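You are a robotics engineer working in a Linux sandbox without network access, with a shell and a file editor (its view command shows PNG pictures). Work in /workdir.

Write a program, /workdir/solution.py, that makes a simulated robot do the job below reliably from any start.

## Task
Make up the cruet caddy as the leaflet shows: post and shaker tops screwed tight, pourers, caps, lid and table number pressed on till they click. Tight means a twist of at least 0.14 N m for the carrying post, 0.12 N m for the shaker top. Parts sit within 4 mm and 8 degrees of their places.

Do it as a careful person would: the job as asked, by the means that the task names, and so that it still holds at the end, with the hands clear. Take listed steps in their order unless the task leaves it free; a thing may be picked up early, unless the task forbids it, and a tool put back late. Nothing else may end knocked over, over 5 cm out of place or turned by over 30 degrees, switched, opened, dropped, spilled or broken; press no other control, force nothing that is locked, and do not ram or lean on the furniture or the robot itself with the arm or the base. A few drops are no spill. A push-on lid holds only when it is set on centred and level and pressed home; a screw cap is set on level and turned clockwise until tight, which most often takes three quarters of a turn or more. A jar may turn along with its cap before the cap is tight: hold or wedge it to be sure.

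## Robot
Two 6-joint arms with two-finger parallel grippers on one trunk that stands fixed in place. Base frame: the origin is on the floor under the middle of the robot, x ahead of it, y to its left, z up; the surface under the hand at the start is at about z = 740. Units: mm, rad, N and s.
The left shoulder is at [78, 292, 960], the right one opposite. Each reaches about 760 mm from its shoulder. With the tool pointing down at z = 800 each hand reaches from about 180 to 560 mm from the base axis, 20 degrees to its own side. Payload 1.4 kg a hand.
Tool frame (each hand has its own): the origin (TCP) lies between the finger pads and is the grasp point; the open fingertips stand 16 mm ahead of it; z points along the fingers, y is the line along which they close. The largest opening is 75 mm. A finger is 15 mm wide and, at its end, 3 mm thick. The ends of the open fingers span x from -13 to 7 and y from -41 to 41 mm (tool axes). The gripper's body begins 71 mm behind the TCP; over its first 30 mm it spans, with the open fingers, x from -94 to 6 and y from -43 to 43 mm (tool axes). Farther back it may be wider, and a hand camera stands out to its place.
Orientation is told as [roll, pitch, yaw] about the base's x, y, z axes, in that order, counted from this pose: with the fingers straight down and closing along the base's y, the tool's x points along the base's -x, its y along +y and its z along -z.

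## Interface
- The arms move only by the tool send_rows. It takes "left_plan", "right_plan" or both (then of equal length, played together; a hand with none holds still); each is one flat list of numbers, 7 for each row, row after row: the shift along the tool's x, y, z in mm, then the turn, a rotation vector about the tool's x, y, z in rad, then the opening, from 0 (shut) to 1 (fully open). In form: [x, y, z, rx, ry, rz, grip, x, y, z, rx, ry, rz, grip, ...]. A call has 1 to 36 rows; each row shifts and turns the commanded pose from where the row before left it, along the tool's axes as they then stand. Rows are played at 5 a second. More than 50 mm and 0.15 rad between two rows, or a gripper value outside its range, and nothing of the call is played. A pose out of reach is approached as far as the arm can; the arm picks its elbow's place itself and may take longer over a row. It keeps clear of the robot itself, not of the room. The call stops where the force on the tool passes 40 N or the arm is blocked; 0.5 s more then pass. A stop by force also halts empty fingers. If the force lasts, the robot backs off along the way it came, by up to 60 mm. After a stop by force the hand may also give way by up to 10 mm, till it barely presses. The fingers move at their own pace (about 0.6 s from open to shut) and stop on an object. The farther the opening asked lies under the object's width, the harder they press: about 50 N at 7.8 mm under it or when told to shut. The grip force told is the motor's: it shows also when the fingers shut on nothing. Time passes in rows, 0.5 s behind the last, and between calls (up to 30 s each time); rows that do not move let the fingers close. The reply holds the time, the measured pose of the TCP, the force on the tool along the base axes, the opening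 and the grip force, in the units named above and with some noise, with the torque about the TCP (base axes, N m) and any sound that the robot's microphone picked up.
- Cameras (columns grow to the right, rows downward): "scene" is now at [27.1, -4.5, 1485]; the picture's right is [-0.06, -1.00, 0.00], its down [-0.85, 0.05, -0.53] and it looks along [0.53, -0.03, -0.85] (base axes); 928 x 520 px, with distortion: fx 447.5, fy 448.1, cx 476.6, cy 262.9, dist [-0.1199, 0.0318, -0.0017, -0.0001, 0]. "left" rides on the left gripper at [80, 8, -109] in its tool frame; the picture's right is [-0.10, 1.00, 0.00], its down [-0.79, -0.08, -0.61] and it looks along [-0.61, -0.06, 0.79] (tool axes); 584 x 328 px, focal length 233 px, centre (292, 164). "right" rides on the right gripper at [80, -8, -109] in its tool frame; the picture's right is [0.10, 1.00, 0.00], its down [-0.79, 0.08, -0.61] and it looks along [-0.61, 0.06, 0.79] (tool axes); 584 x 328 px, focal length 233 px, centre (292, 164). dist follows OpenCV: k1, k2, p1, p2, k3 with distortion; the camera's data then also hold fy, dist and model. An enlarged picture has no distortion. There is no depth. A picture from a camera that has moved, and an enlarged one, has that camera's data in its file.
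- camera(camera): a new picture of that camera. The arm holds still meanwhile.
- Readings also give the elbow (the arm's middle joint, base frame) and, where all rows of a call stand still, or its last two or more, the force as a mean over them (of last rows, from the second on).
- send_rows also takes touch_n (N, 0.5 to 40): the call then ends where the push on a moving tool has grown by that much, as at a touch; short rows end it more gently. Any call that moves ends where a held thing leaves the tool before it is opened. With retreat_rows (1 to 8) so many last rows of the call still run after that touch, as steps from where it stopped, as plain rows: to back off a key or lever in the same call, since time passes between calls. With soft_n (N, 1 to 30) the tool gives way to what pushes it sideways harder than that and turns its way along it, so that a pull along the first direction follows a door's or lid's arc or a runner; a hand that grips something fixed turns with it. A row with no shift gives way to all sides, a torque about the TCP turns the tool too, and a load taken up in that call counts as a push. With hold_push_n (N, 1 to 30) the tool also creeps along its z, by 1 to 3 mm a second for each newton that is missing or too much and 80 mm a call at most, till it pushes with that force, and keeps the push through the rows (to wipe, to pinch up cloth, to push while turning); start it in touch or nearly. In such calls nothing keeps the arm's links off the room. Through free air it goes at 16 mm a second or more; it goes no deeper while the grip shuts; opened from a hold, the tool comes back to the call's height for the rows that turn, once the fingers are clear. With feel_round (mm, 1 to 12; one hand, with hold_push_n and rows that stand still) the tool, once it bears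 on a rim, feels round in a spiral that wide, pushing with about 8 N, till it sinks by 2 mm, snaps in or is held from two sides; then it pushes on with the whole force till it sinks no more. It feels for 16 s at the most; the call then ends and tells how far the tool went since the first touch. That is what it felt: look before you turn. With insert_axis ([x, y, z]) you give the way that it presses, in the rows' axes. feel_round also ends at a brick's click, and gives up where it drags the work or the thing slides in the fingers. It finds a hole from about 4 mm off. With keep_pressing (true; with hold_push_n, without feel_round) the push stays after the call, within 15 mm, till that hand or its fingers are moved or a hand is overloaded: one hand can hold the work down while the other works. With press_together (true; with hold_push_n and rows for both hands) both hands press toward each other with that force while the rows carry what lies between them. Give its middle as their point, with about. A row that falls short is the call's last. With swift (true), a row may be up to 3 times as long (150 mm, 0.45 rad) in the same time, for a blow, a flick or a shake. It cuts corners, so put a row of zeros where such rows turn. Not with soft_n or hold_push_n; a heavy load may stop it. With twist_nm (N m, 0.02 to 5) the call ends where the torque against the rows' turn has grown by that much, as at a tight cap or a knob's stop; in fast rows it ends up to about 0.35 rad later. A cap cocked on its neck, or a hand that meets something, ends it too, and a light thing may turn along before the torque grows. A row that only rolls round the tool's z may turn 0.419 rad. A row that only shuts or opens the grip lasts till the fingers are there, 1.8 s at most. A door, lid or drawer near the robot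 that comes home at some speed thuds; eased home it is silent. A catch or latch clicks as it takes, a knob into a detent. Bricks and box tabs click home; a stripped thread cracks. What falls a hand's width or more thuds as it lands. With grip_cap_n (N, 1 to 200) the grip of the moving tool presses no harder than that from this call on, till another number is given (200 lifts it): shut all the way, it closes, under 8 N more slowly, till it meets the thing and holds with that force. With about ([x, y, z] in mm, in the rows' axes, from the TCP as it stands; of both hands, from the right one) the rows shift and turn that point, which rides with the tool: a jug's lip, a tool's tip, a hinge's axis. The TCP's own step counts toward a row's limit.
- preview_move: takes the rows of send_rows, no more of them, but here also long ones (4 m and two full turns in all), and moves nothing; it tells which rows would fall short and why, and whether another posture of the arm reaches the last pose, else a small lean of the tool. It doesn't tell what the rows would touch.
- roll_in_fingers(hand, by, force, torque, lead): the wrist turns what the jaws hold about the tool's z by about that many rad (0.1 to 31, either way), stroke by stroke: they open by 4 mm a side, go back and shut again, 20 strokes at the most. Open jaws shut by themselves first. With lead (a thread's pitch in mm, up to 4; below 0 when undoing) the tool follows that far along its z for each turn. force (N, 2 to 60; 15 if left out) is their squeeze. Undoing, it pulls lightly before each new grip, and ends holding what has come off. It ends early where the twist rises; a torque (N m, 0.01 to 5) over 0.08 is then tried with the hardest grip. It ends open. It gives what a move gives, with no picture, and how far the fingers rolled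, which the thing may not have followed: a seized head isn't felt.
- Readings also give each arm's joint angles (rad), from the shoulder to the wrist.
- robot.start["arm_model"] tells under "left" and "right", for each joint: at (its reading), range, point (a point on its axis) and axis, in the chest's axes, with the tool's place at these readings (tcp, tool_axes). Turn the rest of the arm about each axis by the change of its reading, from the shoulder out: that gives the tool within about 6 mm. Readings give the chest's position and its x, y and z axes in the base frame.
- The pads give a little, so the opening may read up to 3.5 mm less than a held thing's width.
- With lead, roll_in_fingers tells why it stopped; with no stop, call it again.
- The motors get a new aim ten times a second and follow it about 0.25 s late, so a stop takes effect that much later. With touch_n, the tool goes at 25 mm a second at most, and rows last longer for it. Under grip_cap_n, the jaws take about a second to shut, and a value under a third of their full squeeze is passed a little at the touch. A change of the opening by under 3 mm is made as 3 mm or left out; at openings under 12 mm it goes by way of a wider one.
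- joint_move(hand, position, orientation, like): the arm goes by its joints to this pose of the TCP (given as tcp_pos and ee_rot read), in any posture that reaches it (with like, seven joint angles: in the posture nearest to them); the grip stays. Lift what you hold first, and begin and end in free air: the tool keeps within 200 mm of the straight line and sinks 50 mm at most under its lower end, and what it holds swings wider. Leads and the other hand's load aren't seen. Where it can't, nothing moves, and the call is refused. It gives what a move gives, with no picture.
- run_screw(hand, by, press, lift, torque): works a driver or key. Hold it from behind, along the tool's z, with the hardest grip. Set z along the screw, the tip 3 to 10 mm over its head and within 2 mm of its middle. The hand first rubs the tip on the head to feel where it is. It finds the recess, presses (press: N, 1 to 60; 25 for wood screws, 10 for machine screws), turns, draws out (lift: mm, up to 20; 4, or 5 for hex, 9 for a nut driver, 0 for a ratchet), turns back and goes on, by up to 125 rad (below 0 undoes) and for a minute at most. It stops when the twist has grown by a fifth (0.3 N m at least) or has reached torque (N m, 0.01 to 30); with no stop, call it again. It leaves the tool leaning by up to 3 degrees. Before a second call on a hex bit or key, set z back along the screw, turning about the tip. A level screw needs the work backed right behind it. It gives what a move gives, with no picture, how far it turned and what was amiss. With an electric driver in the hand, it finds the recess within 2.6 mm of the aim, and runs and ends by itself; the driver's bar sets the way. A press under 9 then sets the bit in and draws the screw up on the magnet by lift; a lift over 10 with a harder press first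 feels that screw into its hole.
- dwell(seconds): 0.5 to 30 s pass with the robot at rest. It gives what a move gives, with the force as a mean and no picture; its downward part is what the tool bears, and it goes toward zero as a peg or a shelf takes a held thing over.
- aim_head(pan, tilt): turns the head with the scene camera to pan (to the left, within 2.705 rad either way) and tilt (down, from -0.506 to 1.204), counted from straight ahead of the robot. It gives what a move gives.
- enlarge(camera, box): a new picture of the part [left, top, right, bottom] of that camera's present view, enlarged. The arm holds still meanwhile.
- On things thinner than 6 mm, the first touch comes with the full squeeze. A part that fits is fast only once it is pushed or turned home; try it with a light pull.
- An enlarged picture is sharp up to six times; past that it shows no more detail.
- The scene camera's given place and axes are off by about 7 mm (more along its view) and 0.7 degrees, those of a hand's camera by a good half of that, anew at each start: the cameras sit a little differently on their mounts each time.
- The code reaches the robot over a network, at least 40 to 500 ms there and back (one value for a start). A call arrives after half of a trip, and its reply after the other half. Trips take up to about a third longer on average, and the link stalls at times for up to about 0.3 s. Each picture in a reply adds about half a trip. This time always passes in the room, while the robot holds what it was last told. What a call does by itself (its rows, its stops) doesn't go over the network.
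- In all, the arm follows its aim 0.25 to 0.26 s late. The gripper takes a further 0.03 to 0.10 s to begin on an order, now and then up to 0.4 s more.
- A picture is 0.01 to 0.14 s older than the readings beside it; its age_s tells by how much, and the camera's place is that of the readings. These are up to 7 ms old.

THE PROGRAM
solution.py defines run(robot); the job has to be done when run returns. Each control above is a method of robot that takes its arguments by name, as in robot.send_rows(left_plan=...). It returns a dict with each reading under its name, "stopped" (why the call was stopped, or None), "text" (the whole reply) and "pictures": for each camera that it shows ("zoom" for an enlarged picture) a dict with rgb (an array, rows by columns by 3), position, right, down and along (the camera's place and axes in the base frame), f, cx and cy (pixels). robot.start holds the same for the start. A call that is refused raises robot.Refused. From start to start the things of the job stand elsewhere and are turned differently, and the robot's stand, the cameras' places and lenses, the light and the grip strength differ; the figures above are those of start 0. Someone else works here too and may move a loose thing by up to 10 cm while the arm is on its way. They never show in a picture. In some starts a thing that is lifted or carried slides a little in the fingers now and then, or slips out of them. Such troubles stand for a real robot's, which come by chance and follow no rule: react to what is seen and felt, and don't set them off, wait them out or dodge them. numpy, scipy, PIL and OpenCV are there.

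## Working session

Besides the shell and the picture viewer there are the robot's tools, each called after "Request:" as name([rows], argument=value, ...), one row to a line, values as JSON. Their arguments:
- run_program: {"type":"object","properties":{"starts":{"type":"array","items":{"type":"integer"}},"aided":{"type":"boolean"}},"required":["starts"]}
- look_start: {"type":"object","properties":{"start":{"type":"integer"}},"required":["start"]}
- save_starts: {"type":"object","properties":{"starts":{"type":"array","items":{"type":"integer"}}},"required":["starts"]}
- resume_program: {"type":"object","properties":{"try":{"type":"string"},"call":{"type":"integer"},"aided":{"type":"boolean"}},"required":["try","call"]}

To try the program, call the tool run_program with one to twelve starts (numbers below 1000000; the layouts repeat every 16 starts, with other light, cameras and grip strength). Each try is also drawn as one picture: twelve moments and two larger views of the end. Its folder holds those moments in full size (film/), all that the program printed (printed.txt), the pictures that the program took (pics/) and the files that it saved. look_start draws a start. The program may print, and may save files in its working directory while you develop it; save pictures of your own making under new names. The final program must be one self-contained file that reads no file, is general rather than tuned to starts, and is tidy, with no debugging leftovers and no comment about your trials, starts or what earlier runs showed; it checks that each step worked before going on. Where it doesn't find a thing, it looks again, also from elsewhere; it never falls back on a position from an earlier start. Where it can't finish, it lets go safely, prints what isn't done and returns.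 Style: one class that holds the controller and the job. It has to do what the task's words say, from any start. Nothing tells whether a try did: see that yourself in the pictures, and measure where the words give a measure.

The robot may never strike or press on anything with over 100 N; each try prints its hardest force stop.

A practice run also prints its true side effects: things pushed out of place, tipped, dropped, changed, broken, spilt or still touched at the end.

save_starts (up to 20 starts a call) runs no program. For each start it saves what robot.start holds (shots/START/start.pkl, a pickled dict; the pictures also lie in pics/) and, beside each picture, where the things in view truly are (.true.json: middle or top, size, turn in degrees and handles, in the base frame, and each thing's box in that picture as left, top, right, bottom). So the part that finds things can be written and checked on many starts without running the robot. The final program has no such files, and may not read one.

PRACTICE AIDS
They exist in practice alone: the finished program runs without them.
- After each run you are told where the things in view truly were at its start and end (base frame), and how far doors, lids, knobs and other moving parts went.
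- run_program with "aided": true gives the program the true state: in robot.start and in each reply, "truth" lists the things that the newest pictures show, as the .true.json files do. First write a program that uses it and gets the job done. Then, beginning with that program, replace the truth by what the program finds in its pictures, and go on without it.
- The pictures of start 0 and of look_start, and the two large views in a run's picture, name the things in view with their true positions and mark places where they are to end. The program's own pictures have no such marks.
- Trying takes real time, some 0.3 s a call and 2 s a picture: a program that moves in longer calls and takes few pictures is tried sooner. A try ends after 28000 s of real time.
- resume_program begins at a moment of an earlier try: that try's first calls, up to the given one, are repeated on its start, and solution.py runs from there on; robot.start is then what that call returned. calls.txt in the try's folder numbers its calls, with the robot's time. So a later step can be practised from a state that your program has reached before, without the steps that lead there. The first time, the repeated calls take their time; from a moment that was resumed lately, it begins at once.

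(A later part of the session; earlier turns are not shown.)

View /workdir/tmp/b.png

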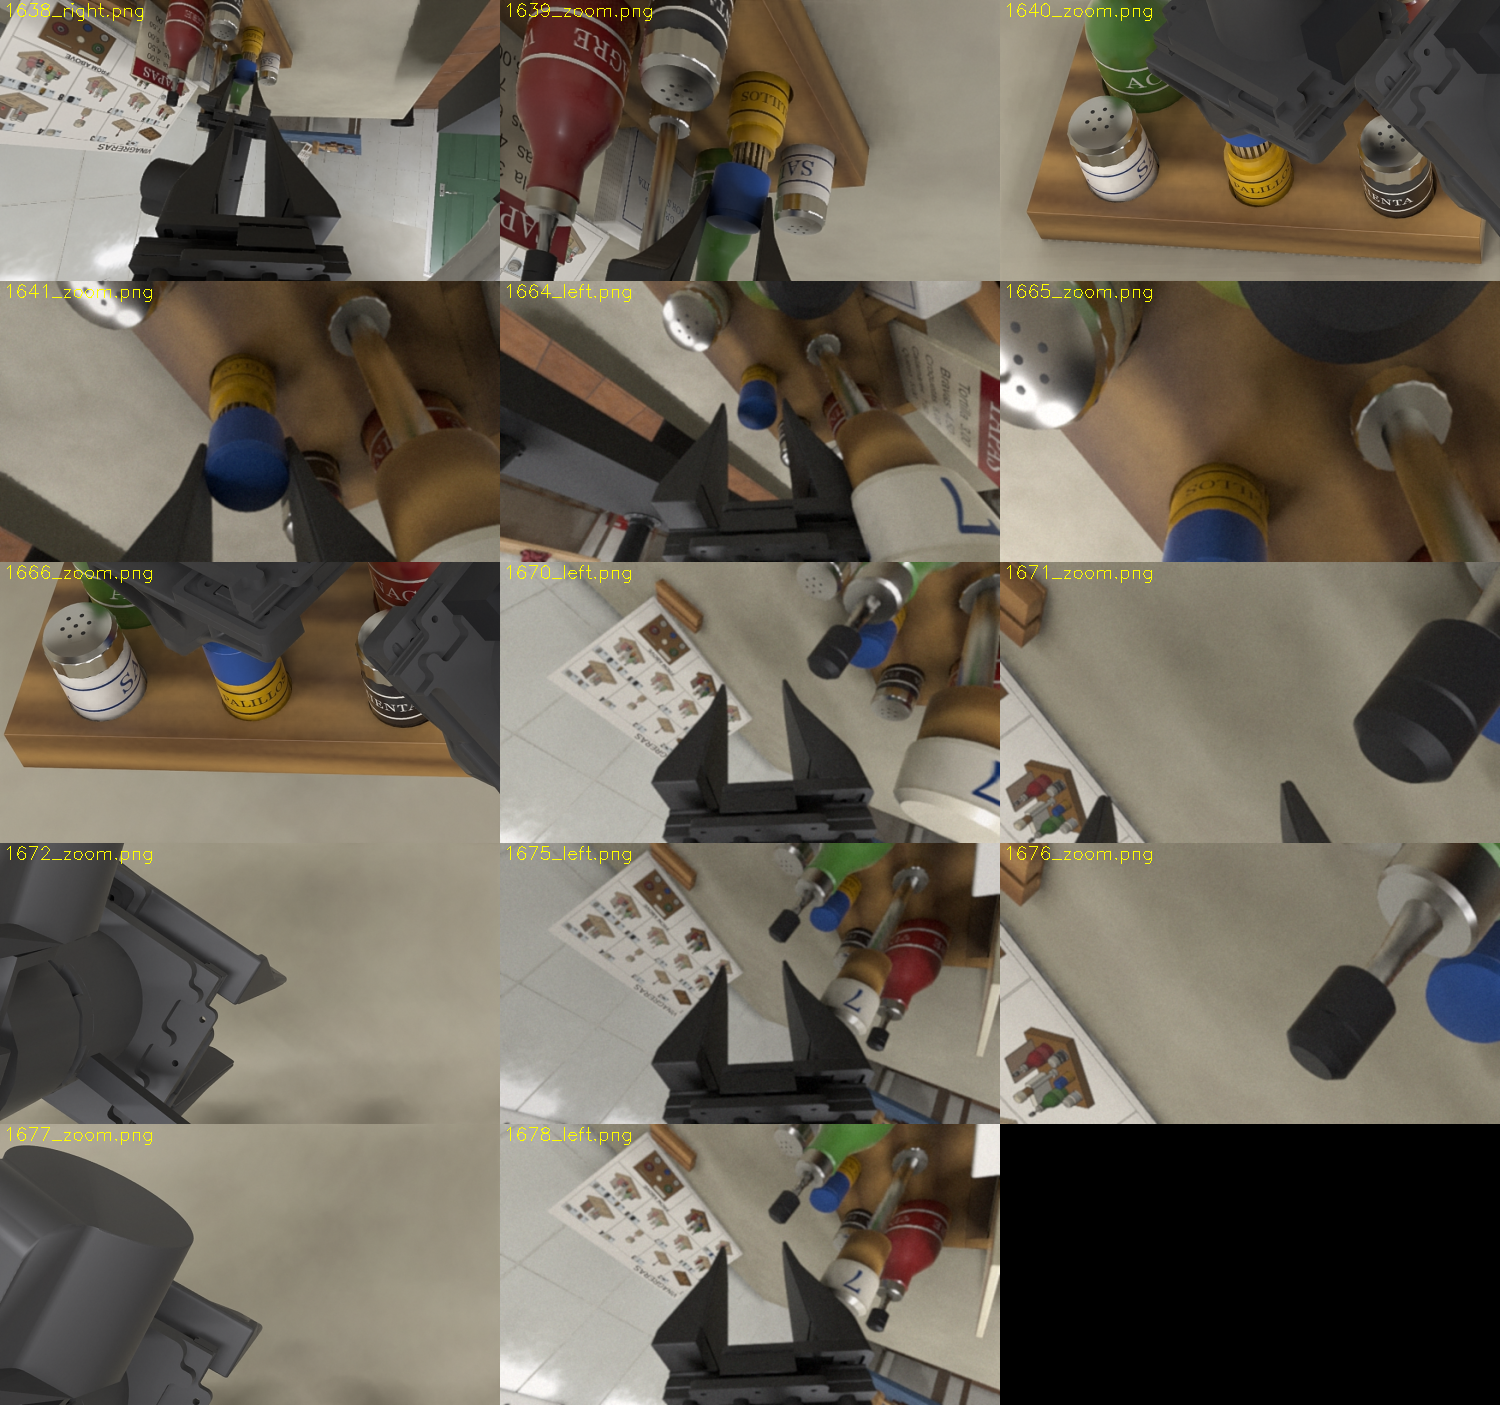

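```bash
cd /workdir; rm -rf runs/068_start13[3-8]/pics; cmp solution.py bak/final_4.py && python3 -m py_compile solution.py && grep -c "^class " solution.py && tail -3 solution.py
```

```text
2

def run(robot):
    CruetCaddy(robot).make_up()
```

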